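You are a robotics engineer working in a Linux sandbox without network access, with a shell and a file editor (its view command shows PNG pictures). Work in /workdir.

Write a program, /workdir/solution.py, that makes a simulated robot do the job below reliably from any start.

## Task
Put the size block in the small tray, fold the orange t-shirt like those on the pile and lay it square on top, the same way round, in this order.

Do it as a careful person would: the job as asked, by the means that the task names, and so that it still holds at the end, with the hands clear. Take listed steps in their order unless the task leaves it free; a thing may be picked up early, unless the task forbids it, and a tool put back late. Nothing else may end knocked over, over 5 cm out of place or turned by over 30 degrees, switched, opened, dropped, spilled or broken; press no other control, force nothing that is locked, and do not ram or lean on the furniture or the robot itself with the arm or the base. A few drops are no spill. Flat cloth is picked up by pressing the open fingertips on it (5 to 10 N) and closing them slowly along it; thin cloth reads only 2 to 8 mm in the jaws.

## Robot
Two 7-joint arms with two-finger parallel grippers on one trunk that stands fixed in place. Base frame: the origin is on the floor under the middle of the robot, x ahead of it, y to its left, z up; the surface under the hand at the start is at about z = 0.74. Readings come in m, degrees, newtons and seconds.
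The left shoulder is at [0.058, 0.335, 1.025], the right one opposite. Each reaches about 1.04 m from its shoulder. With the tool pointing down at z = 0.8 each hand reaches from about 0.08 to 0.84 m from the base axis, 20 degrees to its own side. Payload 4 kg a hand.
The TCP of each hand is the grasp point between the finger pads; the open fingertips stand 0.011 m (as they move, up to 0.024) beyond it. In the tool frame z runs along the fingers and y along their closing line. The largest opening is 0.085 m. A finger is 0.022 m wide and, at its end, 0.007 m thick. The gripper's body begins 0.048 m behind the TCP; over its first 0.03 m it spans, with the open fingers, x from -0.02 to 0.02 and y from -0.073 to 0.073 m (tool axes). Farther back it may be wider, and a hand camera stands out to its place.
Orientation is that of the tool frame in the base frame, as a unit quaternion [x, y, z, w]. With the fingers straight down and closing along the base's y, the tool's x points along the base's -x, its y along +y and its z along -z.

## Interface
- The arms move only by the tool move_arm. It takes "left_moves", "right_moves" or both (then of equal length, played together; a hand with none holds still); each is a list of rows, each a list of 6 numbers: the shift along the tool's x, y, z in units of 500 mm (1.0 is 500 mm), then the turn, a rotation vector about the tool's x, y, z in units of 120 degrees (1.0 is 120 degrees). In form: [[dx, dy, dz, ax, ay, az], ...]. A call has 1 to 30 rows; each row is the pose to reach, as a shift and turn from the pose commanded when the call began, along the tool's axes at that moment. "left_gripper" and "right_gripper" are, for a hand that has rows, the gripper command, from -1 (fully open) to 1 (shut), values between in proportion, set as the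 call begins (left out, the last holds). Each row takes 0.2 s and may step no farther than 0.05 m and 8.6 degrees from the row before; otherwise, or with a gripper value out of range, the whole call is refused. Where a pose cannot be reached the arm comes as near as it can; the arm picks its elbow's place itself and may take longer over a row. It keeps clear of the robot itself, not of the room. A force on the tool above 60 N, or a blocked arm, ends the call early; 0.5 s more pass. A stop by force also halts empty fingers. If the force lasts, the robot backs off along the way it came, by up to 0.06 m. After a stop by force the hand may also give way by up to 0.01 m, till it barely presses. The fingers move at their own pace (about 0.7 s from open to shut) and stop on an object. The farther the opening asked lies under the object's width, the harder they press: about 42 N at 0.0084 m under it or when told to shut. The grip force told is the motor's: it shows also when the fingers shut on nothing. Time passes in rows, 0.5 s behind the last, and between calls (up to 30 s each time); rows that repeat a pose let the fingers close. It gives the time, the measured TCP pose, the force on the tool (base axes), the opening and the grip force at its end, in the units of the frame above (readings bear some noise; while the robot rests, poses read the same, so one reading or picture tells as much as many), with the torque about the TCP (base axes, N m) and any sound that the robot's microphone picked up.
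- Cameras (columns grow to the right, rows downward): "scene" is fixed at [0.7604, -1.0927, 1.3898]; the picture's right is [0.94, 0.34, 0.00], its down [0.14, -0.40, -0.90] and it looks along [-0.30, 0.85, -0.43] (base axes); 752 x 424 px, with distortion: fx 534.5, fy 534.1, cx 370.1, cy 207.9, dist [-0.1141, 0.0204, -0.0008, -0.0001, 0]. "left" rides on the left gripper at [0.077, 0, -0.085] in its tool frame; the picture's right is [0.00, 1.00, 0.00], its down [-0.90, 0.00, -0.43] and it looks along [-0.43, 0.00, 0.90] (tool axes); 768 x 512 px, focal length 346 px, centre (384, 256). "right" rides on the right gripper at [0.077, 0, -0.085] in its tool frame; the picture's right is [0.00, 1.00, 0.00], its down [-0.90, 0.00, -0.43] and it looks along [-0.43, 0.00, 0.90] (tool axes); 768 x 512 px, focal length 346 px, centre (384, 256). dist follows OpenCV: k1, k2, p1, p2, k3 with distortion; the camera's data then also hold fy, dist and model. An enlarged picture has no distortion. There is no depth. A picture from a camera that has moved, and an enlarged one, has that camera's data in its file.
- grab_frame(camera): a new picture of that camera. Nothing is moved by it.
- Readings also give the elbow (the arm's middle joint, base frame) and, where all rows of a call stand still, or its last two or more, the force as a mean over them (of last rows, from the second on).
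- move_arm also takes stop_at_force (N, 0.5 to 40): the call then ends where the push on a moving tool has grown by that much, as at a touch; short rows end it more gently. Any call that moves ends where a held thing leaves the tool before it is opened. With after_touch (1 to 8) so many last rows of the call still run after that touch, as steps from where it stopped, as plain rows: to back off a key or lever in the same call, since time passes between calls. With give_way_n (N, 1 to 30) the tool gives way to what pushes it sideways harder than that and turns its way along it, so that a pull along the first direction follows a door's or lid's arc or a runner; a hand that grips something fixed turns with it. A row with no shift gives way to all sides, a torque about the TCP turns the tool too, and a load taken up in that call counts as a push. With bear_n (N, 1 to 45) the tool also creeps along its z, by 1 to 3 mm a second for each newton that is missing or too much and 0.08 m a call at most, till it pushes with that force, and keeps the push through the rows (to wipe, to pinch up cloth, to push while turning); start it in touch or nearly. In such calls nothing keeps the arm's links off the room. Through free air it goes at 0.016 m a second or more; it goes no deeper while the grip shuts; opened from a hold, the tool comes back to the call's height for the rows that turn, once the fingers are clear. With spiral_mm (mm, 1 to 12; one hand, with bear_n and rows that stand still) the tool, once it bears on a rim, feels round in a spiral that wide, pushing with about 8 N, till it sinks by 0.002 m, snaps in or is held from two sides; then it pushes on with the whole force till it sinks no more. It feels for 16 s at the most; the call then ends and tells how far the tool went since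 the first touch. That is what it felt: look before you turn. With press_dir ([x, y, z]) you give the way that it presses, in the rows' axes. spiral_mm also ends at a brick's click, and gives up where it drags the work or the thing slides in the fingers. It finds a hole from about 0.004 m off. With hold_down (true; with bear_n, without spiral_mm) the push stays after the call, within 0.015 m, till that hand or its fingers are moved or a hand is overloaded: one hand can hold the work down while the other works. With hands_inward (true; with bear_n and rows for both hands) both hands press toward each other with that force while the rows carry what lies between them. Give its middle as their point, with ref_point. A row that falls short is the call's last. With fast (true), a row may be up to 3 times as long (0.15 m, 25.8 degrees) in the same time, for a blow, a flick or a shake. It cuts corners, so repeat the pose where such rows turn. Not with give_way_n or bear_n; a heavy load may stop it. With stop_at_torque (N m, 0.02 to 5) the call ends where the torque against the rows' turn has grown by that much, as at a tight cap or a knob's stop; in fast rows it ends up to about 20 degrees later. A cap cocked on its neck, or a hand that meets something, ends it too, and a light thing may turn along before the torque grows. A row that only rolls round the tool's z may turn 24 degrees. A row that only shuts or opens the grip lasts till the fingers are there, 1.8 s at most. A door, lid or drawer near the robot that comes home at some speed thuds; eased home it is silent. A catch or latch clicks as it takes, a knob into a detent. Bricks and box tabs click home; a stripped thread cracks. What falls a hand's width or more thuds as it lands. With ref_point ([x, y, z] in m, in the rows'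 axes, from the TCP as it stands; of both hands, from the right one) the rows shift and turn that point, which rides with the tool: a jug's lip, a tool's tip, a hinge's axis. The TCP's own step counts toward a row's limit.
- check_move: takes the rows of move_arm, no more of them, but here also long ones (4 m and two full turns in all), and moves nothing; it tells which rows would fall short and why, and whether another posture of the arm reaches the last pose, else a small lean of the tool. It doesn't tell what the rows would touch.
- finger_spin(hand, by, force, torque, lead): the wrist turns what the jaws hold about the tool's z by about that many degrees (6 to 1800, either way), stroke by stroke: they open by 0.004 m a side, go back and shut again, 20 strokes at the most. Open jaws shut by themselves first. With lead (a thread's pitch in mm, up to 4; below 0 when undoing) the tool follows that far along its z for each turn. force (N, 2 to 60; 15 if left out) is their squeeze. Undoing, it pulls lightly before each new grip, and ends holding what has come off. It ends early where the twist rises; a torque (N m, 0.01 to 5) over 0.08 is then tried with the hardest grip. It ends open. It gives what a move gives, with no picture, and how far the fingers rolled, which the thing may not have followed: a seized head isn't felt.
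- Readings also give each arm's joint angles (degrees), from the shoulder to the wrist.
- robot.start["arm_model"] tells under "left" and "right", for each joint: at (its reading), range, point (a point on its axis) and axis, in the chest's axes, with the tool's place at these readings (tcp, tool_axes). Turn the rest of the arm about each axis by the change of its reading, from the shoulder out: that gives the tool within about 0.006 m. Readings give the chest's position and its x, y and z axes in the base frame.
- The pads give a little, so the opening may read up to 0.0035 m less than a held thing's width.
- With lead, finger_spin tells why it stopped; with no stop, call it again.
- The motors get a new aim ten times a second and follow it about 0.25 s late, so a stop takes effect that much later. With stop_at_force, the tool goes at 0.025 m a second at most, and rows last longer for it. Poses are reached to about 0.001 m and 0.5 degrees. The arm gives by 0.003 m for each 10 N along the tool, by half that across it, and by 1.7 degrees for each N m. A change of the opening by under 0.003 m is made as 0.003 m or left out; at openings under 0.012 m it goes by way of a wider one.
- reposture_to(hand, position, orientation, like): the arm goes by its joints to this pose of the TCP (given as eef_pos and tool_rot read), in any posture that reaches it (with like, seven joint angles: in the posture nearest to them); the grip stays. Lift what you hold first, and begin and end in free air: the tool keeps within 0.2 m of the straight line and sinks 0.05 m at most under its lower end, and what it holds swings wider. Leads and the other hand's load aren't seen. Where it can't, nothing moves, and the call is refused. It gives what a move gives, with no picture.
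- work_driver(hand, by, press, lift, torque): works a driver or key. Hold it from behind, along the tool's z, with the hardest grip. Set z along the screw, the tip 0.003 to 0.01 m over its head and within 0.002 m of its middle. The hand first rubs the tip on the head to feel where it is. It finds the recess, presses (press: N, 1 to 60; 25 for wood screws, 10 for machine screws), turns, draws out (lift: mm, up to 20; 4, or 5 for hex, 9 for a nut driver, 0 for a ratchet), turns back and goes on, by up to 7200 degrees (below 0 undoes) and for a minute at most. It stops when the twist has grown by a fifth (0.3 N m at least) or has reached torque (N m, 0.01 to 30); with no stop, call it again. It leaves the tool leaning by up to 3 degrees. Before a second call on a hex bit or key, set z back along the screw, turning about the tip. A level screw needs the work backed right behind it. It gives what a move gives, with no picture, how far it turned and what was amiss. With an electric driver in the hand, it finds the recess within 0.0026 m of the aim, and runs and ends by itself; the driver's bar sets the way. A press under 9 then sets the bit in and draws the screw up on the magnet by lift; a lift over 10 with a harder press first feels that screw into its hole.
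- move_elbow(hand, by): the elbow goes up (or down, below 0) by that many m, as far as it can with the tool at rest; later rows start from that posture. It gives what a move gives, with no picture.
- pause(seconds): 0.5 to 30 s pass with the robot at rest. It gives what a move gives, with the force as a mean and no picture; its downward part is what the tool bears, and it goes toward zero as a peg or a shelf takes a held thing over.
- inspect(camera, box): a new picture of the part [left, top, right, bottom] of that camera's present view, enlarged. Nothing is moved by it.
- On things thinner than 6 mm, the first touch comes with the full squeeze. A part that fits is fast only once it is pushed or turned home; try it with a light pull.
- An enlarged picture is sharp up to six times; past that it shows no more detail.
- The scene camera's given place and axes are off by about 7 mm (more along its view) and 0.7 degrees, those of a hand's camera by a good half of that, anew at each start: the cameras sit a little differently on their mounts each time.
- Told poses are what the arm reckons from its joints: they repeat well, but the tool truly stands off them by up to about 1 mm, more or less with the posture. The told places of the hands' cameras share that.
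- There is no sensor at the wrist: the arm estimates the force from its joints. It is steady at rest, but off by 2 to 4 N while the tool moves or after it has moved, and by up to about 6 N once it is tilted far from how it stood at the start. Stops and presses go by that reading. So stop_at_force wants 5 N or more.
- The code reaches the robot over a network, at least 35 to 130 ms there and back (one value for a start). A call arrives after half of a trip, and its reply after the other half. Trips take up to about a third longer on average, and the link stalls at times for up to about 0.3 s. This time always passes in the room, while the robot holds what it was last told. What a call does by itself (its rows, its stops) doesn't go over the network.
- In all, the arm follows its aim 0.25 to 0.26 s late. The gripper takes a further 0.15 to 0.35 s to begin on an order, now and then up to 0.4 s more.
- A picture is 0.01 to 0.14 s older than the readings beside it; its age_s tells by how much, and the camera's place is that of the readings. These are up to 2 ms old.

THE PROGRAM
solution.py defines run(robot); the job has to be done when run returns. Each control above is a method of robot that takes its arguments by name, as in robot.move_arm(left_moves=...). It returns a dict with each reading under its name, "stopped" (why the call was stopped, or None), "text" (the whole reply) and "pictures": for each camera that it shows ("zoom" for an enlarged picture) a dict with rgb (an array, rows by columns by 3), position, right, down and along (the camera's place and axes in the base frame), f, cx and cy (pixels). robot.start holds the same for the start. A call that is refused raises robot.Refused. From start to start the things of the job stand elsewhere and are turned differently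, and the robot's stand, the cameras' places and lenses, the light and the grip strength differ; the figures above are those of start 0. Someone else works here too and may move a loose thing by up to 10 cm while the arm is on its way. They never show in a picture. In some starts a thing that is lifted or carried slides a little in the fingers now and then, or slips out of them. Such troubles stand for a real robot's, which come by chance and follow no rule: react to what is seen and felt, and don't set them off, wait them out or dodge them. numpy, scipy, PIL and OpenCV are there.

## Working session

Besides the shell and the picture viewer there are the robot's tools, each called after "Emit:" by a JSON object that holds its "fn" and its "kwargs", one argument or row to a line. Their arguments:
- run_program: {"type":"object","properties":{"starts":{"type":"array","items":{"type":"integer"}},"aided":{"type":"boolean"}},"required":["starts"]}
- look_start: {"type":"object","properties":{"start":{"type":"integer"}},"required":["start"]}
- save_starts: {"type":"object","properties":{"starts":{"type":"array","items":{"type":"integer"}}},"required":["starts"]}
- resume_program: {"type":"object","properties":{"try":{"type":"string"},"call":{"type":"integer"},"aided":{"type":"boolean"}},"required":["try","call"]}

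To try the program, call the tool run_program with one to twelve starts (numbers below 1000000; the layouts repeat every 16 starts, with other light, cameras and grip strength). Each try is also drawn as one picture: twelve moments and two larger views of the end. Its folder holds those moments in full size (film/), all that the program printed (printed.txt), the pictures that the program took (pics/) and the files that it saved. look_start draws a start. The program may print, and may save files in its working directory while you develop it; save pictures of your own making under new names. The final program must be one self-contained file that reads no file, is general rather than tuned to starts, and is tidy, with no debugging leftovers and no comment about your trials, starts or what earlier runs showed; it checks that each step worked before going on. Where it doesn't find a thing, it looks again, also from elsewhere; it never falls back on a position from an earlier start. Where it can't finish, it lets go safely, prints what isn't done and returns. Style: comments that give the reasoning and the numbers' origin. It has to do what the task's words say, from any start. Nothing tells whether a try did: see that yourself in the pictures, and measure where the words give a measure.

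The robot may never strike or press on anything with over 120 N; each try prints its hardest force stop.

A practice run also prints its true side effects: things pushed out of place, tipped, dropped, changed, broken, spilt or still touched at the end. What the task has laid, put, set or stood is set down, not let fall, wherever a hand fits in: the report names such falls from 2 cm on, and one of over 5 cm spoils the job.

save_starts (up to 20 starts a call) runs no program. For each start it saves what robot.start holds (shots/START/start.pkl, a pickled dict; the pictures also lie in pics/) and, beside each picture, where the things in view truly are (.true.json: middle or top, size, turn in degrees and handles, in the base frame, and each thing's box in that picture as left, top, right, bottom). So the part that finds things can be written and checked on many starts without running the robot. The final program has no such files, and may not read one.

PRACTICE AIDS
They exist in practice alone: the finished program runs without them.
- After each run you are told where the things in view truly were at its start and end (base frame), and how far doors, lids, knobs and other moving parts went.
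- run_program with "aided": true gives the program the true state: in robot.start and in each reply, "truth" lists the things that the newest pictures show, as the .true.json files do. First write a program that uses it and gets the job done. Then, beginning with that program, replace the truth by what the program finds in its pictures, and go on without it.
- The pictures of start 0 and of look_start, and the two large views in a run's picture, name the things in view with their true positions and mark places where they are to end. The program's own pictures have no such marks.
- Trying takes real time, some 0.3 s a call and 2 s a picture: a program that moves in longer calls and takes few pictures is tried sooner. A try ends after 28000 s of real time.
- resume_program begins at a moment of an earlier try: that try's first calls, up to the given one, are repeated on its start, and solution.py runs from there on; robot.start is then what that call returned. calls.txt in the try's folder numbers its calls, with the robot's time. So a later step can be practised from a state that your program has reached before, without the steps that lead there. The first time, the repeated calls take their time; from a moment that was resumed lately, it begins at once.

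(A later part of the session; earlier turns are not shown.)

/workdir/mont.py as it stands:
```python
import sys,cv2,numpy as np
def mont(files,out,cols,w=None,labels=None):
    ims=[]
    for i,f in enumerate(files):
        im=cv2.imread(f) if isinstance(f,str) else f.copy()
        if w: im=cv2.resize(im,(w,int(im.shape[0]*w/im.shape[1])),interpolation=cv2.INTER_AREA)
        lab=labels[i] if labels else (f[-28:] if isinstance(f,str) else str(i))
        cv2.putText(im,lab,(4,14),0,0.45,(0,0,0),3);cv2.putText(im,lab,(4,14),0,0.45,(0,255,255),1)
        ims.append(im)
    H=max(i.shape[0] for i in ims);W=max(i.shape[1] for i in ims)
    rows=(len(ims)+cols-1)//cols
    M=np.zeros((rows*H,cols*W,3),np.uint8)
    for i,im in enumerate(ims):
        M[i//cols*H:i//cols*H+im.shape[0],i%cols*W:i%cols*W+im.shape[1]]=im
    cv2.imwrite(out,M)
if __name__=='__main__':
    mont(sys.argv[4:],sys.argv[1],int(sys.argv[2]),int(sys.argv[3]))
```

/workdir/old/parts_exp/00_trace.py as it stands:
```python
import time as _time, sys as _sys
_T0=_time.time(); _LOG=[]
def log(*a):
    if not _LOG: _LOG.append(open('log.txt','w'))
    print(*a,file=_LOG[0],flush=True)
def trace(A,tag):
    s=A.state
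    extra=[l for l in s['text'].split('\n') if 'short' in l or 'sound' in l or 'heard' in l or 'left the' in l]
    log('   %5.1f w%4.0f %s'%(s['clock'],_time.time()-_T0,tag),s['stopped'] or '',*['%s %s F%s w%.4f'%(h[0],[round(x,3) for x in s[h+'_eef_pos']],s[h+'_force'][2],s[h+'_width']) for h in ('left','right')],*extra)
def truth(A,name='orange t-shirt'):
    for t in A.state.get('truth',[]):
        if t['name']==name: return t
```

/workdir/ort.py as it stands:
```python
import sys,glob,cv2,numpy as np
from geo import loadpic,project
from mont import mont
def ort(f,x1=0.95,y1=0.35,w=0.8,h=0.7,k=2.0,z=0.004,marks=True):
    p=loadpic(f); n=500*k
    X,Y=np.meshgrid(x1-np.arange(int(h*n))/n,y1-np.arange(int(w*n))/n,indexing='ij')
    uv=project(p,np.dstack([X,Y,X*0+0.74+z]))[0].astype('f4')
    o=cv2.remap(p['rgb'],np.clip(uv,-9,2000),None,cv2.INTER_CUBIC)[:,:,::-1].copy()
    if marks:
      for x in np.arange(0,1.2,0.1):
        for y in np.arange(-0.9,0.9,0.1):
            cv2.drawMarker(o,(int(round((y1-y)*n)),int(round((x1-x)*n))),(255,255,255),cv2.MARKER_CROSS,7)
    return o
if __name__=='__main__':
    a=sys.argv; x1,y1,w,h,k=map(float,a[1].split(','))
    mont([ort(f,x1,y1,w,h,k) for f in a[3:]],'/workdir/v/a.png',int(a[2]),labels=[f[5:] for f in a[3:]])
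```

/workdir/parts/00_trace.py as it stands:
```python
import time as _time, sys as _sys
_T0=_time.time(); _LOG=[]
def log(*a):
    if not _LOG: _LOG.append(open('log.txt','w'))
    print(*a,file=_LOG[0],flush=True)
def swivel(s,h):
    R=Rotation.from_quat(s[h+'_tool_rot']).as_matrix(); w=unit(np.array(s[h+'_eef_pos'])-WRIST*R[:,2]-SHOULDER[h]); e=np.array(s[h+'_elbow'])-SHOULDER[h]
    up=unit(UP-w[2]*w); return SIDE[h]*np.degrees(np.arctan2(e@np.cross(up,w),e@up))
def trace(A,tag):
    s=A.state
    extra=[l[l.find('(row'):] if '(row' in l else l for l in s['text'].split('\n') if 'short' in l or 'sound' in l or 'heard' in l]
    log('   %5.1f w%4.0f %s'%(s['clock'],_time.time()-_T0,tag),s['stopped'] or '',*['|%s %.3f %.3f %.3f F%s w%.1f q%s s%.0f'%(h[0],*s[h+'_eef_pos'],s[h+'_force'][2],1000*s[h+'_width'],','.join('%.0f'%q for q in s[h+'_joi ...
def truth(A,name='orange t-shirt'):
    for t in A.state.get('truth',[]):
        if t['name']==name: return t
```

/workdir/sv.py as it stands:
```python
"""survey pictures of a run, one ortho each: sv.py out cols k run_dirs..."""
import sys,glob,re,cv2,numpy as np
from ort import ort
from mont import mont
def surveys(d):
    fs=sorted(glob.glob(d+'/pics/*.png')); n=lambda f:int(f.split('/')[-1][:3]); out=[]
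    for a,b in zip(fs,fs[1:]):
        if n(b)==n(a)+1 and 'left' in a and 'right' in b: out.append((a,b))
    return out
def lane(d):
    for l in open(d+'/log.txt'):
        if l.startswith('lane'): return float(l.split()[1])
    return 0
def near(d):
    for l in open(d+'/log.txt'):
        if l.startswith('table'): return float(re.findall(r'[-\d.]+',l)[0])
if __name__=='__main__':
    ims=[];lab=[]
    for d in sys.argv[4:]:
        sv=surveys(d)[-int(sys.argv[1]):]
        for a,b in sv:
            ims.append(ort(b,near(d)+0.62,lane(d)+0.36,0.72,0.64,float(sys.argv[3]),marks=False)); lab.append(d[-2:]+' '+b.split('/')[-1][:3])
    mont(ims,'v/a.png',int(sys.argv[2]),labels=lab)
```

Emit:
{"fn": "run_program", "kwargs": {
  "starts": [48,49,50,51,52,53,54,55,57,59,60,62],
  "aided": true
}}

```text
start 48: the program ran to its end; ended at 264 s after 119 calls; force stops 0; side effects: none; picture: runs/022_start48/film.png
truly, at the start (base frame, m): size block middle [0.549, -0.363, 0.811], turned -60.0 degrees; tee dish top [0.448, 0.259, 0.744], turned -38.0 degrees; orange t-shirt middle [0.632, -0.029, 0.773], its own corners (two of the hem, then the upper outer ends) [[0.619, -0.078, 0.775], [0.604, -0.059, 0.741], [0.629, 0.012, 0.741], [0.687, -0.135, 0.751]], the middle of its top edge [0.695, -0.018, 0.742], 17% lying open; small tray middle [0.448, 0.259, 0.748], turned -38.0 degrees; folded orange t-shirt middle [0.571, -0.351, 0.792], turned -68.0 degrees; folded orange t-shirt middle [0.577, -0.356, 0.771], turned -67.0 degrees; folded orange t-shirt middle [0.581, -0.347, 0.75], turned -70.0 degrees
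truly, at the end (base frame, m): size block middle [0.549, -0.363, 0.811], turned -60.0 degrees; tee dish top [0.772, 0.373, 0.744], turned 0.0 degrees; orange t-shirt middle [0.541, 0.085, 0.746], its own corners (two of the hem, then the upper outer ends) [[0.779, -0.078, 0.742], [0.778, 0.244, 0.75], [0.431, 0.337, 0.757], [0.414, -0.179, 0.749]], the middle of its top edge [0.448, 0.084, 0.742], 81% lying open
the shirt could not be spread out

start 49: the program ran to its end; ended at 264 s after 123 calls; force stops 0; side effects: none; picture: runs/022_start49/film.png
truly, at the start (base frame, m): size block middle [0.523, -0.317, 0.811], turned -107.0 degrees; tee dish top [0.512, 0.411, 0.744], turned 18.0 degrees; orange t-shirt middle [0.617, 0.048, 0.773], its own corners (two of the hem, then the upper outer ends) [[0.606, -0.002, 0.775], [0.59, 0.017, 0.741], [0.611, 0.088, 0.741], [0.677, -0.056, 0.751]], the middle of its top edge [0.679, 0.062, 0.742], 17% lying open; small tray middle [0.512, 0.411, 0.748], turned 18.0 degrees; folded orange t-shirt middle [0.547, -0.325, 0.792], turned -115.0 degrees; folded orange t-shirt middle [0.546, -0.33, 0.771], turned -114.0 degrees; folded orange t-shirt middle [0.554, -0.325, 0.75], turned -117.0 degrees
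truly, at the end (base frame, m): size block middle [0.52, -0.32, 0.811], turned -102.0 degrees; tee dish top [0.516, 0.469, 0.744], turned 0.0 degrees; orange t-shirt middle [0.522, 0.069, 0.747], its own corners (two of the hem, then the upper outer ends) [[0.447, 0.359, 0.744], [0.701, 0.235, 0.742], [0.665, -0.093, 0.741], [0.608, 0.058, 0.748]], the middle of its top edge [0.441, -0.156, 0.748], 63% lying open
the shirt could not be spread out

start 50: the program crashed; ended at 51 s after 34 calls; force stops 0; side effects: none; picture: runs/022_start50/film.png
truly, at the start (base frame, m): size block middle [0.434, -0.326, 0.811], turned -96.0 degrees; tee dish top [0.333, 0.298, 0.744], turned 6.0 degrees; orange t-shirt middle [0.477, 0.123, 0.773], its own corners (two of the hem, then the upper outer ends) [[0.442, 0.085, 0.775], [0.438, 0.11, 0.741], [0.493, 0.16, 0.741], [0.476, 0.003, 0.751]], the middle of its top edge [0.537, 0.103, 0.742], 18% lying open; folded orange t-shirt middle [0.46, -0.329, 0.792], turned -104.0 degrees; folded orange t-shirt middle [0.46, -0.344, 0.771], turned -103.0 degrees; folded orange t-shirt middle [0.467, -0.337, 0.75], turned -105.0 degrees; small tray middle [0.333, 0.298, 0.748], turned 6.0 degrees
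truly, at the end (base frame, m): size block middle [0.434, -0.326, 0.811], turned -96.0 degrees; tee dish top [0.333, 0.298, 0.744], turned 6.0 degrees; orange t-shirt middle [0.477, 0.123, 0.773], its own corners (two of the hem, then the upper outer ends) [[0.442, 0.085, 0.775], [0.438, 0.11, 0.741], [0.493, 0.16, 0.741], [0.476, 0.003, 0.751]], the middle of its top edge [0.537, 0.103, 0.742], 18% lying open; small tray middle [0.333, 0.298, 0.748], turned 6.0 degrees
Traceback (most recent call last):
  File "solution.py", line 1176, in run
    job, l = setup(robot)
             ~~~~~^^^^^^^
  File "solution.py", line 1170, in setup
    job.make_room()
    ~~~~~~~~~~~~~^^
  File "solution.py", line 771, in make_room
    self.bring_tray(Box(spots[best], square.angle, tray.half))
    ~~~~~~~~~~~~~~~^^^^^^^^^^^^^^^^^^^^^^^^^^^^^^^^^^^^^^^^^^^
  File "solution.py", line 753, in bring_tray
    self.slide_tray(tray, goal)
    ~~~~~~~~~~~~~~~^^^^^^^^^^^^
  File "solution.py", line 717, in slide_tray
    tray = self.close_look(hand, tray.centre, RIM, head, self.tray_in)
  File "solution.py", line 597, in close_look
    raise Trouble('a thing is no longer where it was seen')
<run_path>.Trouble: a thing is no longer where it was seen

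start 51: the program ran to its end; ended at 241 s after 125 calls; force stops 0; side effects: none; picture: runs/022_start51/film.png
truly, at the start (base frame, m): size block middle [0.498, -0.567, 0.811], turned -58.0 degrees; tee dish top [0.442, 0.114, 0.744], turned -14.0 degrees; orange t-shirt middle [0.489, -0.071, 0.773], its own corners (two of the hem, then the upper outer ends) [[0.465, -0.117, 0.775], [0.454, -0.095, 0.741], [0.494, -0.031, 0.741], [0.52, -0.187, 0.751]], the middle of its top edge [0.552, -0.074, 0.742], 17% lying open; folded orange t-shirt middle [0.52, -0.554, 0.792], turned -66.0 degrees; folded orange t-shirt middle [0.526, -0.559, 0.771], turned -65.0 degrees; folded orange t-shirt middle [0.529, -0.551, 0.75], turned -67.0 degrees; small tray middle [0.442, 0.114, 0.748], turned -14.0 degrees
truly, at the end (base frame, m): size block middle [0.498, -0.567, 0.811], turned -58.0 degrees; tee dish top [0.45, 0.258, 0.744], turned 0.0 degrees; orange t-shirt middle [0.355, -0.138, 0.753], its own corners (two of the hem, then the upper outer ends) [[0.33, -0.366, 0.751], [0.385, -0.191, 0.745], [0.31, 0.146, 0.755], [0.31, -0.373, 0.758]], the middle of its top edge [0.395, -0.106, 0.77], 33% lying open
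the shirt could not be spread out

start 52: the program crashed; ended at 32 s after 13 calls; force stops 0; side effects: none; picture: runs/022_start52/film.png
truly, at the start (base frame, m): size block middle [0.534, -0.34, 0.811], turned -69.0 degrees; tee dish top [0.57, 0.349, 0.744], turned 17.0 degrees; orange t-shirt middle [0.488, 0.038, 0.773], its own corners (two of the hem, then the upper outer ends) [[0.464, -0.008, 0.775], [0.453, 0.015, 0.741], [0.493, 0.078, 0.741], [0.518, -0.078, 0.751]], the middle of its top edge [0.551, 0.035, 0.742], 17% lying open; folded orange t-shirt middle [0.558, -0.332, 0.792], turned -77.0 degrees; small tray middle [0.57, 0.349, 0.748], turned 17.0 degrees; folded orange t-shirt middle [0.564, -0.332, 0.771], turned -76.0 degrees; folded orange t-shirt middle [0.569, -0.325, 0.75], turned -79.0 degrees
truly, at the end (base frame, m): size block middle [0.534, -0.34, 0.811], turned -69.0 degrees; tee dish top [0.57, 0.349, 0.744], turned 17.0 degrees; orange t-shirt middle [0.488, 0.038, 0.773], its own corners (two of the hem, then the upper outer ends) [[0.464, -0.008, 0.775], [0.453, 0.015, 0.741], [0.493, 0.078, 0.741], [0.518, -0.078, 0.751]], the middle of its top edge [0.551, 0.035, 0.742], 17% lying open
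Traceback (most recent call last):
  File "solution.py", line 1177, in run
    VARIANT = {0: 0, 1: 1, 2: 0, 3: 1, 4: 2, 5: 0, 6: 2, 7: 1, 9: 2, 11: 0, 12: 1, 14: 2}[l]
              ~~~~~~~~~~~~~~~~~~~~~~~~~~~~~~~~~~~~~~~~~~~~~~~~~~~~~~~~~~~~~~~~~~~~~~~~~~~^^^
KeyError: 15

start 53: the program ran to its end; ended at 225 s after 106 calls; force stops 0; side effects: none; picture: runs/022_start53/film.png
truly, at the start (base frame, m): size block middle [0.57, -0.514, 0.811], turned -88.0 degrees; tee dish top [0.678, 0.17, 0.744], turned -1.0 degrees; orange t-shirt middle [0.669, -0.149, 0.773], its own corners (two of the hem, then the upper outer ends) [[0.631, -0.183, 0.775], [0.629, -0.158, 0.741], [0.689, -0.113, 0.741], [0.656, -0.268, 0.751]], the middle of its top edge [0.727, -0.174, 0.742], 17% lying open; folded orange t-shirt middle [0.596, -0.514, 0.792], turned -96.0 degrees; folded orange t-shirt middle [0.598, -0.525, 0.771], turned -95.0 degrees; small tray middle [0.678, 0.17, 0.748], turned -1.0 degrees; folded orange t-shirt middle [0.604, -0.521, 0.75], turned -98.0 degrees
truly, at the end (base frame, m): size block middle [0.57, -0.514, 0.811], turned -88.0 degrees; tee dish top [0.751, 0.287, 0.744], turned 0.0 degrees; orange t-shirt middle [0.619, 0.014, 0.746], its own corners (two of the hem, then the upper outer ends) [[0.382, 0.195, 0.746], [0.376, -0.131, 0.759], [0.738, -0.179, 0.743], [0.71, 0.197, 0.746]], the middle of its top edge [0.835, 0.009, 0.742], 84% lying open
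the shirt could not be spread out

start 54: the program ran to its end; ended at 238 s after 108 calls; force stops 0; side effects: none; picture: runs/022_start54/film.png
truly, at the start (base frame, m): size block middle [0.57, -0.316, 0.811], turned -66.0 degrees; tee dish top [0.505, 0.349, 0.744], turned 20.0 degrees; orange t-shirt middle [0.481, -0.01, 0.773], its own corners (two of the hem, then the upper outer ends) [[0.447, -0.049, 0.775], [0.442, -0.025, 0.741], [0.495, 0.028, 0.741], [0.483, -0.13, 0.751]], the middle of its top edge [0.541, -0.028, 0.742], 18% lying open; small tray middle [0.505, 0.349, 0.748], turned 20.0 degrees; folded orange t-shirt middle [0.594, -0.306, 0.792], turned -74.0 degrees; folded orange t-shirt middle [0.6, -0.307, 0.771], turned -73.0 degrees; folded orange t-shirt middle [0.604, -0.299, 0.75], turned -76.0 degrees
truly, at the end (base frame, m): size block middle [0.57, -0.316, 0.811], turned -66.0 degrees; tee dish top [0.711, 0.39, 0.744], turned 0.0 degrees; orange t-shirt middle [0.572, 0.093, 0.746], its own corners (two of the hem, then the upper outer ends) [[0.361, 0.274, 0.757], [0.353, -0.057, 0.759], [0.645, -0.128, 0.744], [0.679, 0.267, 0.747]], the middle of its top edge [0.79, 0.094, 0.742], 82% lying open
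the shirt could not be spread out

start 55: the program crashed; ended at 45 s after 33 calls; force stops 0; side effects: none; picture: runs/022_start55/film.png
truly, at the start (base frame, m): size block middle [0.661, -0.445, 0.811], turned -85.0 degrees; tee dish top [0.5, 0.166, 0.744], turned 16.0 degrees; orange t-shirt middle [0.592, -0.001, 0.773], its own corners (two of the hem, then the upper outer ends) [[0.567, -0.046, 0.775], [0.557, -0.024, 0.741], [0.598, 0.039, 0.741], [0.62, -0.118, 0.751]], the middle of its top edge [0.655, -0.006, 0.742], 18% lying open; small tray middle [0.5, 0.166, 0.748], turned 16.0 degrees; folded orange t-shirt middle [0.686, -0.443, 0.792], turned -93.0 degrees; folded orange t-shirt middle [0.688, -0.451, 0.771], turned -92.0 degrees; folded orange t-shirt middle [0.694, -0.447, 0.75], turned -94.0 degrees
truly, at the end (base frame, m): size block middle [0.661, -0.445, 0.811], turned -85.0 degrees; tee dish top [0.5, 0.166, 0.744], turned 16.0 degrees; orange t-shirt middle [0.592, -0.001, 0.773], its own corners (two of the hem, then the upper outer ends) [[0.567, -0.046, 0.775], [0.557, -0.024, 0.741], [0.598, 0.039, 0.741], [0.62, -0.118, 0.751]], the middle of its top edge [0.655, -0.006, 0.742], 18% lying open; small tray middle [0.5, 0.166, 0.748], turned 16.0 degrees
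Traceback (most recent call last):
  File "solution.py", line 1176, in run
    job, l = setup(robot)
             ~~~~~^^^^^^^
  File "solution.py", line 1170, in setup
    job.make_room()
    ~~~~~~~~~~~~~^^
  File "solution.py", line 771, in make_room
    self.bring_tray(Box(spots[best], square.angle, tray.half))
    ~~~~~~~~~~~~~~~^^^^^^^^^^^^^^^^^^^^^^^^^^^^^^^^^^^^^^^^^^^
  File "solution.py", line 753, in bring_tray
    self.slide_tray(tray, goal)
    ~~~~~~~~~~~~~~~^^^^^^^^^^^^
  File "solution.py", line 717, in slide_tray
    tray = self.close_look(hand, tray.centre, RIM, head, self.tray_in)
  File "solution.py", line 597, in close_look
    raise Trouble('a thing is no longer where it was seen')
<run_path>.Trouble: a thing is no longer where it was seen

start 57: the program crashed; ended at 52 s after 36 calls; force stops 0; side effects: none; picture: runs/022_start57/film.png
truly, at the start (base frame, m): size block middle [0.515, -0.54, 0.811], turned -72.0 degrees; tee dish top [0.365, 0.067, 0.744], turned 23.0 degrees; orange t-shirt middle [0.426, -0.18, 0.773], its own corners (two of the hem, then the upper outer ends) [[0.41, -0.229, 0.775], [0.396, -0.208, 0.741], [0.425, -0.14, 0.741], [0.474, -0.29, 0.751]], the middle of its top edge [0.489, -0.173, 0.742], 17% lying open; folded orange t-shirt middle [0.54, -0.532, 0.792], turned -80.0 degrees; folded orange t-shirt middle [0.546, -0.533, 0.771], turned -79.0 degrees; folded orange t-shirt middle [0.551, -0.526, 0.75], turned -81.0 degrees; small tray middle [0.365, 0.067, 0.748], turned 23.0 degrees
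truly, at the end (base frame, m): size block middle [0.515, -0.54, 0.811], turned -72.0 degrees; tee dish top [0.365, 0.067, 0.744], turned 23.0 degrees; orange t-shirt middle [0.426, -0.18, 0.773], its own corners (two of the hem, then the upper outer ends) [[0.41, -0.229, 0.775], [0.396, -0.208, 0.741], [0.425, -0.14, 0.741], [0.474, -0.29, 0.751]], the middle of its top edge [0.489, -0.173, 0.742], 17% lying open; small tray middle [0.365, 0.067, 0.748], turned 23.0 degrees; folded orange t-shirt middle [0.54, -0.532, 0.792], turned -80.0 degrees
Traceback (most recent call last):
  File "solution.py", line 1176, in run
    job, l = setup(robot)
             ~~~~~^^^^^^^
  File "solution.py", line 1170, in setup
    job.make_room()
    ~~~~~~~~~~~~~^^
  File "solution.py", line 771, in make_room
    self.bring_tray(Box(spots[best], square.angle, tray.half))
    ~~~~~~~~~~~~~~~^^^^^^^^^^^^^^^^^^^^^^^^^^^^^^^^^^^^^^^^^^^
  File "solution.py", line 753, in bring_tray
    self.slide_tray(tray, goal)
    ~~~~~~~~~~~~~~~^^^^^^^^^^^^
  File "solution.py", line 717, in slide_tray
    tray = self.close_look(hand, tray.centre, RIM, head, self.tray_in)
  File "solution.py", line 597, in close_look
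    raise Trouble('a thing is no longer where it was seen')
<run_path>.Trouble: a thing is no longer where it was seen

start 59: the program crashed; ended at 48 s after 33 calls; force stops 0; side effects: none; picture: runs/022_start59/film.png
truly, at the start (base frame, m): size block middle [0.563, -0.338, 0.811], turned -88.0 degrees; tee dish top [0.601, 0.315, 0.744], turned 30.0 degrees; orange t-shirt middle [0.538, -0.094, 0.773], its own corners (two of the hem, then the upper outer ends) [[0.515, -0.14, 0.775], [0.503, -0.118, 0.741], [0.542, -0.054, 0.741], [0.57, -0.21, 0.751]], the middle of its top edge [0.601, -0.096, 0.742], 18% lying open; folded orange t-shirt middle [0.589, -0.337, 0.792], turned -96.0 degrees; folded orange t-shirt middle [0.591, -0.348, 0.771], turned -95.0 degrees; folded orange t-shirt middle [0.597, -0.345, 0.75], turned -97.0 degrees; small tray middle [0.601, 0.315, 0.748], turned 30.0 degrees
truly, at the end (base frame, m): size block middle [0.563, -0.338, 0.811], turned -88.0 degrees; tee dish top [0.601, 0.315, 0.744], turned 30.0 degrees; orange t-shirt middle [0.538, -0.094, 0.773], its own corners (two of the hem, then the upper outer ends) [[0.515, -0.14, 0.775], [0.503, -0.118, 0.741], [0.542, -0.054, 0.741], [0.57, -0.21, 0.751]], the middle of its top edge [0.601, -0.096, 0.742], 18% lying open; small tray middle [0.601, 0.315, 0.748], turned 30.0 degrees
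Traceback (most recent call last):
  File "solution.py", line 1176, in run
    job, l = setup(robot)
             ~~~~~^^^^^^^
  File "solution.py", line 1170, in setup
    job.make_room()
    ~~~~~~~~~~~~~^^
  File "solution.py", line 771, in make_room
    self.bring_tray(Box(spots[best], square.angle, tray.half))
    ~~~~~~~~~~~~~~~^^^^^^^^^^^^^^^^^^^^^^^^^^^^^^^^^^^^^^^^^^^
  File "solution.py", line 753, in bring_tray
    self.slide_tray(tray, goal)
    ~~~~~~~~~~~~~~~^^^^^^^^^^^^
  File "solution.py", line 717, in slide_tray
    tray = self.close_look(hand, tray.centre, RIM, head, self.tray_in)
  File "solution.py", line 597, in close_look
    raise Trouble('a thing is no longer where it was seen')
<run_path>.Trouble: a thing is no longer where it was seen

start 60: the program ran to its end; ended at 226 s after 106 calls; force stops 0; side effects: none; picture: runs/022_start60/film.png
truly, at the start (base frame, m): size block middle [0.591, -0.412, 0.811], turned -106.0 degrees; tee dish top [0.607, 0.243, 0.744], turned 5.0 degrees; orange t-shirt middle [0.711, -0.076, 0.773], its own corners (two of the hem, then the upper outer ends) [[0.67, -0.107, 0.775], [0.67, -0.082, 0.741], [0.733, -0.042, 0.741], [0.689, -0.194, 0.751]], the middle of its top edge [0.767, -0.106, 0.742], 17% lying open; small tray middle [0.607, 0.243, 0.748], turned 5.0 degrees; folded orange t-shirt middle [0.615, -0.42, 0.792], turned -114.0 degrees; folded orange t-shirt middle [0.615, -0.426, 0.771], turned -113.0 degrees; folded orange t-shirt middle [0.622, -0.421, 0.75], turned -116.0 degrees
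truly, at the end (base frame, m): size block middle [0.591, -0.412, 0.811], turned -106.0 degrees; tee dish top [0.784, 0.373, 0.744], turned 6.0 degrees; orange t-shirt middle [0.703, 0.146, 0.745], its own corners (two of the hem, then the upper outer ends) [[0.889, -0.105, 0.742], [0.56, -0.101, 0.751], [0.447, 0.236, 0.746], [0.855, 0.253, 0.741]], the middle of its top edge [0.7, 0.354, 0.746], 88% lying open
the shirt could not be spread out

start 62: the program ran to its end; ended at 221 s after 108 calls; force stops 0; side effects: none; picture: runs/022_start62/film.png
truly, at the start (base frame, m): size block middle [0.687, -0.393, 0.811], turned -67.0 degrees; tee dish top [0.591, 0.211, 0.744], turned 7.0 degrees; orange t-shirt middle [0.666, -0.119, 0.773], its own corners (two of the hem, then the upper outer ends) [[0.632, -0.158, 0.775], [0.627, -0.133, 0.741], [0.681, -0.081, 0.741], [0.667, -0.239, 0.751]], the middle of its top edge [0.726, -0.137, 0.742], 18% lying open; small tray middle [0.591, 0.211, 0.748], turned 7.0 degrees
truly, at the end (base frame, m): size block middle [0.687, -0.393, 0.811], turned -67.0 degrees; tee dish top [0.818, 0.333, 0.744], turned 0.0 degrees; orange t-shirt middle [0.677, 0.048, 0.746], its own corners (two of the hem, then the upper outer ends) [[0.438, -0.128, 0.755], [0.432, 0.188, 0.759], [0.779, 0.234, 0.748], [0.823, -0.176, 0.748]], the middle of its top edge [0.894, 0.08, 0.742], 83% lying open
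the shirt could not be spread out
```

```bash
cd /workdir; for d in runs/022_*; do echo "== $d"; grep -E '^(variant|SHIRT|trouble|  taut|shoulders|edge|refused)|short by' $d/log.txt | sed 's/truth.*//; s/np.float64//g; s/array//g' | cut -c1-200; done; python sv.py 4 8 0.66 runs/022_*
```

```text
== runs/022_start48
variant 0
SHIRT area 0.031 front False yoke 0.0109 hems 0 corners 0 amiss 0.1228 pose [ 0.438 -0.213] 25.2 
  taut 0.27061152968785346 0.3642052163482608 [-0.5, -4.6, 0.4] [1.0, 6.4, 0.9]
SHIRT area 0.054 front False yoke 0.0052 hems 0 corners 2 amiss 0.1008 pose [0.677 0.278] -144.5 
  taut 0.4772757483887066 0.5514009471664085 [0.1, -4.7, 1.4] [0.2, 6.5, 0.8]
SHIRT area 0.119 front False yoke 0.0045 hems 0 corners 2 amiss 0.0445 pose [ 0.677 -0.088] 137.5 
  taut 0.46186280430448173 0.5217000916254276 [0.0, -4.6, 2.4] [0.8, 6.0, 2.2]
SHIRT area 0.147 front True yoke 0.0078 hems 2 corners 3 amiss 0.0208 pose [0.301 0.092] -0.3 
== runs/022_start49
variant 0
SHIRT area 0.031 front False yoke 0.0105 hems 0 corners 0 amiss 0.1254 pose [ 0.226 -0.037] -0.1 
  taut 0.3516311277461084 0.4170033786718646 [-1.1, -4.5, -0.8] [-2.4, 4.7, 0.7]
SHIRT area 0.059 front False yoke 0.0043 hems 0 corners 2 amiss 0.0979 pose [0.288 0.142] 2.9 
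  taut 0.4796493927860224 0.5637003828482673 [-0.4, -4.0, -2.4] [-1.2, 4.1, 0.8]
SHIRT area 0.076 front False yoke 0.0066 hems 0 corners 4 amiss 0.0844 pose [ 0.581 -0.108] 123.2 
  taut 0.4605464797390161 0.5523001127884672 [-1.9, -4.1, -2.3] [-1.4, 4.5, -0.4]
SHIRT area 0.115 front False yoke 0.0058 hems 0 corners 4 amiss 0.0523 pose [ 0.734 -0.059] 141.1 
== runs/022_start50
== runs/022_start51
variant 1
SHIRT area 0.031 front False yoke 0.0109 hems 0 corners 0 amiss 0.1257 pose [ 0.478 -0.27 ] 40.4 
  taut 0.24528946165703897 0.34040369098020945 [0.3, -4.6, 0.4] [0.1, 4.7, -1.4]
SHIRT area 0.048 front False yoke 0.0076 hems 0 corners 0 amiss 0.1058 pose [0.266 0.183] -86.6 
  taut 0.4765377214869774 0.5425035039609198 [-0.3, -4.2, -1.5] [-1.0, 5.3, 0.8]
SHIRT area 0.126 front False yoke 0.0041 hems 0 corners 2 amiss 0.0424 pose [0.566 0.074] -132.6 
  taut 0.4684499653111312 0.5137046494126677 [-0.6, -4.2, -1.1] [0.3, 4.3, -0.9]
SHIRT area 0.057 front False yoke 0.0067 hems 0 corners 2 amiss 0.1018 pose [ 0.586 -0.033] -150.9 
== runs/022_start52
== runs/022_start53
variant 1
SHIRT area 0.031 front False yoke 0.0109 hems 0 corners 0 amiss 0.1248 pose [ 0.373 -0.414] 54.7 
  taut 0.32708417876748486 0.4005041931477238 [-1.4, -0.8, -3.5] [-2.6, 0.1, 0.7]
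SHIRT area 0.069 front False yoke 0.0056 hems 0 corners 4 amiss 0.0931 pose [0.479 0.251] -107.4 
  taut 0.4559635402090829 0.5010063428188273 [-0.2, -3.3, -3.5] [-1.0, 2.3, -0.2]
SHIRT area 0.115 front False yoke 0.0062 hems 1 corners 4 amiss 0.0541 pose [0.256 0.033] -5.0 
edge {'left': ([0.726, 0.143]), 'right': ([ 0.702, -0.155])} 85.26441743999852 {'left': ((-94.73558256000149), 20), 'right': ((85.26441743999851), 20)}
SHIRT area 0.154 front True yoke 0.0051 hems 0 corners 0 amiss 0.0103 pose [0.847 0.018] 179.5 
== runs/022_start54
variant 0
SHIRT area 0.031 front False yoke 0.0111 hems 0 corners 0 amiss 0.1230 pose [0.155 0.014] -20.6 
  taut 0.3414102956854113 0.4291007172803856 [1.5, -2.7, 0.0] [-1.2, 2.4, -1.2]
SHIRT area 0.107 front True yoke 0.0042 hems 0 corners 2 amiss 0.0486 pose [0.436 0.363] -77.0 
  taut 0.45627142141492927 0.508308951643686 [1.5, -3.8, 0.5] [-0.3, 2.9, -0.5]
SHIRT area 0.144 front False yoke 0.0067 hems 2 corners 3 amiss 0.0249 pose [0.246 0.107] -0.5 
edge {'left': ([0.712, 0.256]), 'right': ([ 0.712, -0.048])} 90.0 {'left': ((-90.0), 20), 'right': ((90.0), 20)}
SHIRT area 0.152 front True yoke 0.0052 hems 0 corners 0 amiss 0.0109 pose [0.805 0.091] 179.2 
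== runs/022_start55
== runs/022_start57
== runs/022_start59
== runs/022_start60
variant 2
SHIRT area 0.031 front False yoke 0.0112 hems 0 corners 0 amiss 0.1253 pose [0.352 0.1  ] -38.0 
  taut 0.44116180705042907 0.49190148284338164 [-1.9, -3.9, 0.7] [1.1, 4.5, 2.5]
SHIRT area 0.098 front False yoke 0.0044 hems 0 corners 2 amiss 0.0608 pose [0.761 0.275] -141.9 
  taut 0.4972076125724545 0.5702005469536359 [-1.6, -3.1, -0.2] [2.1, 5.4, 1.7]
SHIRT area 0.110 front False yoke 0.0018 hems 0 corners 2 amiss 0.0518 pose [0.746 0.274] -147.5 
shoulders {'left': ([0.539, 0.4  ]), 'right': ([0.76 , 0.157])} 132.36156056280123 180 {'left': ((-14.638439437198713), 20), 'right': ((76.86156056280129), 50)} -22.0
   218.1 w1392 move 3 rows  |l 0.510 0.303 0.808 F1.1 w25.2 q-22,45,-50,114,70,49,-111 s34 |r 0.830 0.304 0.800 F0.7 w25.2 q28,102,-82,27,176,15,-25 s86 (row 2: joint 5 at its end (1 is at the shoulde
SHIRT area 0.165 front False yoke 0.0041 hems 2 corners 3 amiss 0.0034 pose [0.706 0.382] -89.6 
== runs/022_start62
    13.1 w  14 move 4 rows  |l 0.420 0.280 1.200 F-1.3 w85.1 q-46,28,-96,70,31,108,141 s49 |r 0.384 -0.355 1.168 F0.8 w85.1 q-17,2,-13,82,0,96,-176 s1 (row 4: joint 7 at its end (1 is at the shoulder)
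variant 2
SHIRT area 0.031 front False yoke 0.0109 hems 0 corners 0 amiss 0.1246 pose [ 0.28  -0.006] -28.6 
  taut 0.4489138447408367 0.4854157045086066 [-0.6, -0.8, -0.6] [-0.7, 1.2, 1.9]
SHIRT area 0.101 front True yoke 0.0045 hems 0 corners 2 amiss 0.0573 pose [0.771 0.216] -143.6 
  taut 0.44666816542037113 0.4930014023191813 [-1.6, -0.8, -0.3] [-1.2, 3.6, 0.2]
SHIRT area 0.086 front False yoke 0.0053 hems 0 corners 2 amiss 0.0730 pose [ 0.598 -0.181] 120.7 
edge {'left': ([0.714, 0.019]), 'right': ([ 0.558, -0.189])} 53.059103628385195 {'left': ((45.559103628385174), 20), 'right': ((53.0591036283852), 20)}
SHIRT area 0.153 front False yoke 0.0048 hems 0 corners 2 amiss 0.0111 pose [0.903 0.086] -173.1 
```

```bash
cd /workdir && ls && wc -l parts/* && cat mk.sh
```

```text
__pycache__
base.py
d1.txt
d2.txt
dry.py
exp.py
geo.py
ik.py
lastrun.sh
mk.sh
mont.py
old
ort.py
parts
pics
runs
shots
show.py
solution.py
space.py
start0
sv.py
t1.py
t2.py
t3.py
t4.py
t5.py
t6.py
tv.py
v
   15 parts/00_trace.py
  196 parts/10_motion.py
  189 parts/20_sight.py
   57 parts/30_hands.py
  322 parts/40_bench.py
  374 parts/50_shirt.py
   16 parts/90_run.py
   16 parts/x0.py
   10 parts/x1.py
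   24 parts/x2.py
   30 parts/x3.py
   18 parts/xs.py
 1267 total
cat parts/00_trace.py parts/[1-8]*.py parts/${1:-90_run}.py > solution.py; python -m py_compile solution.py
```

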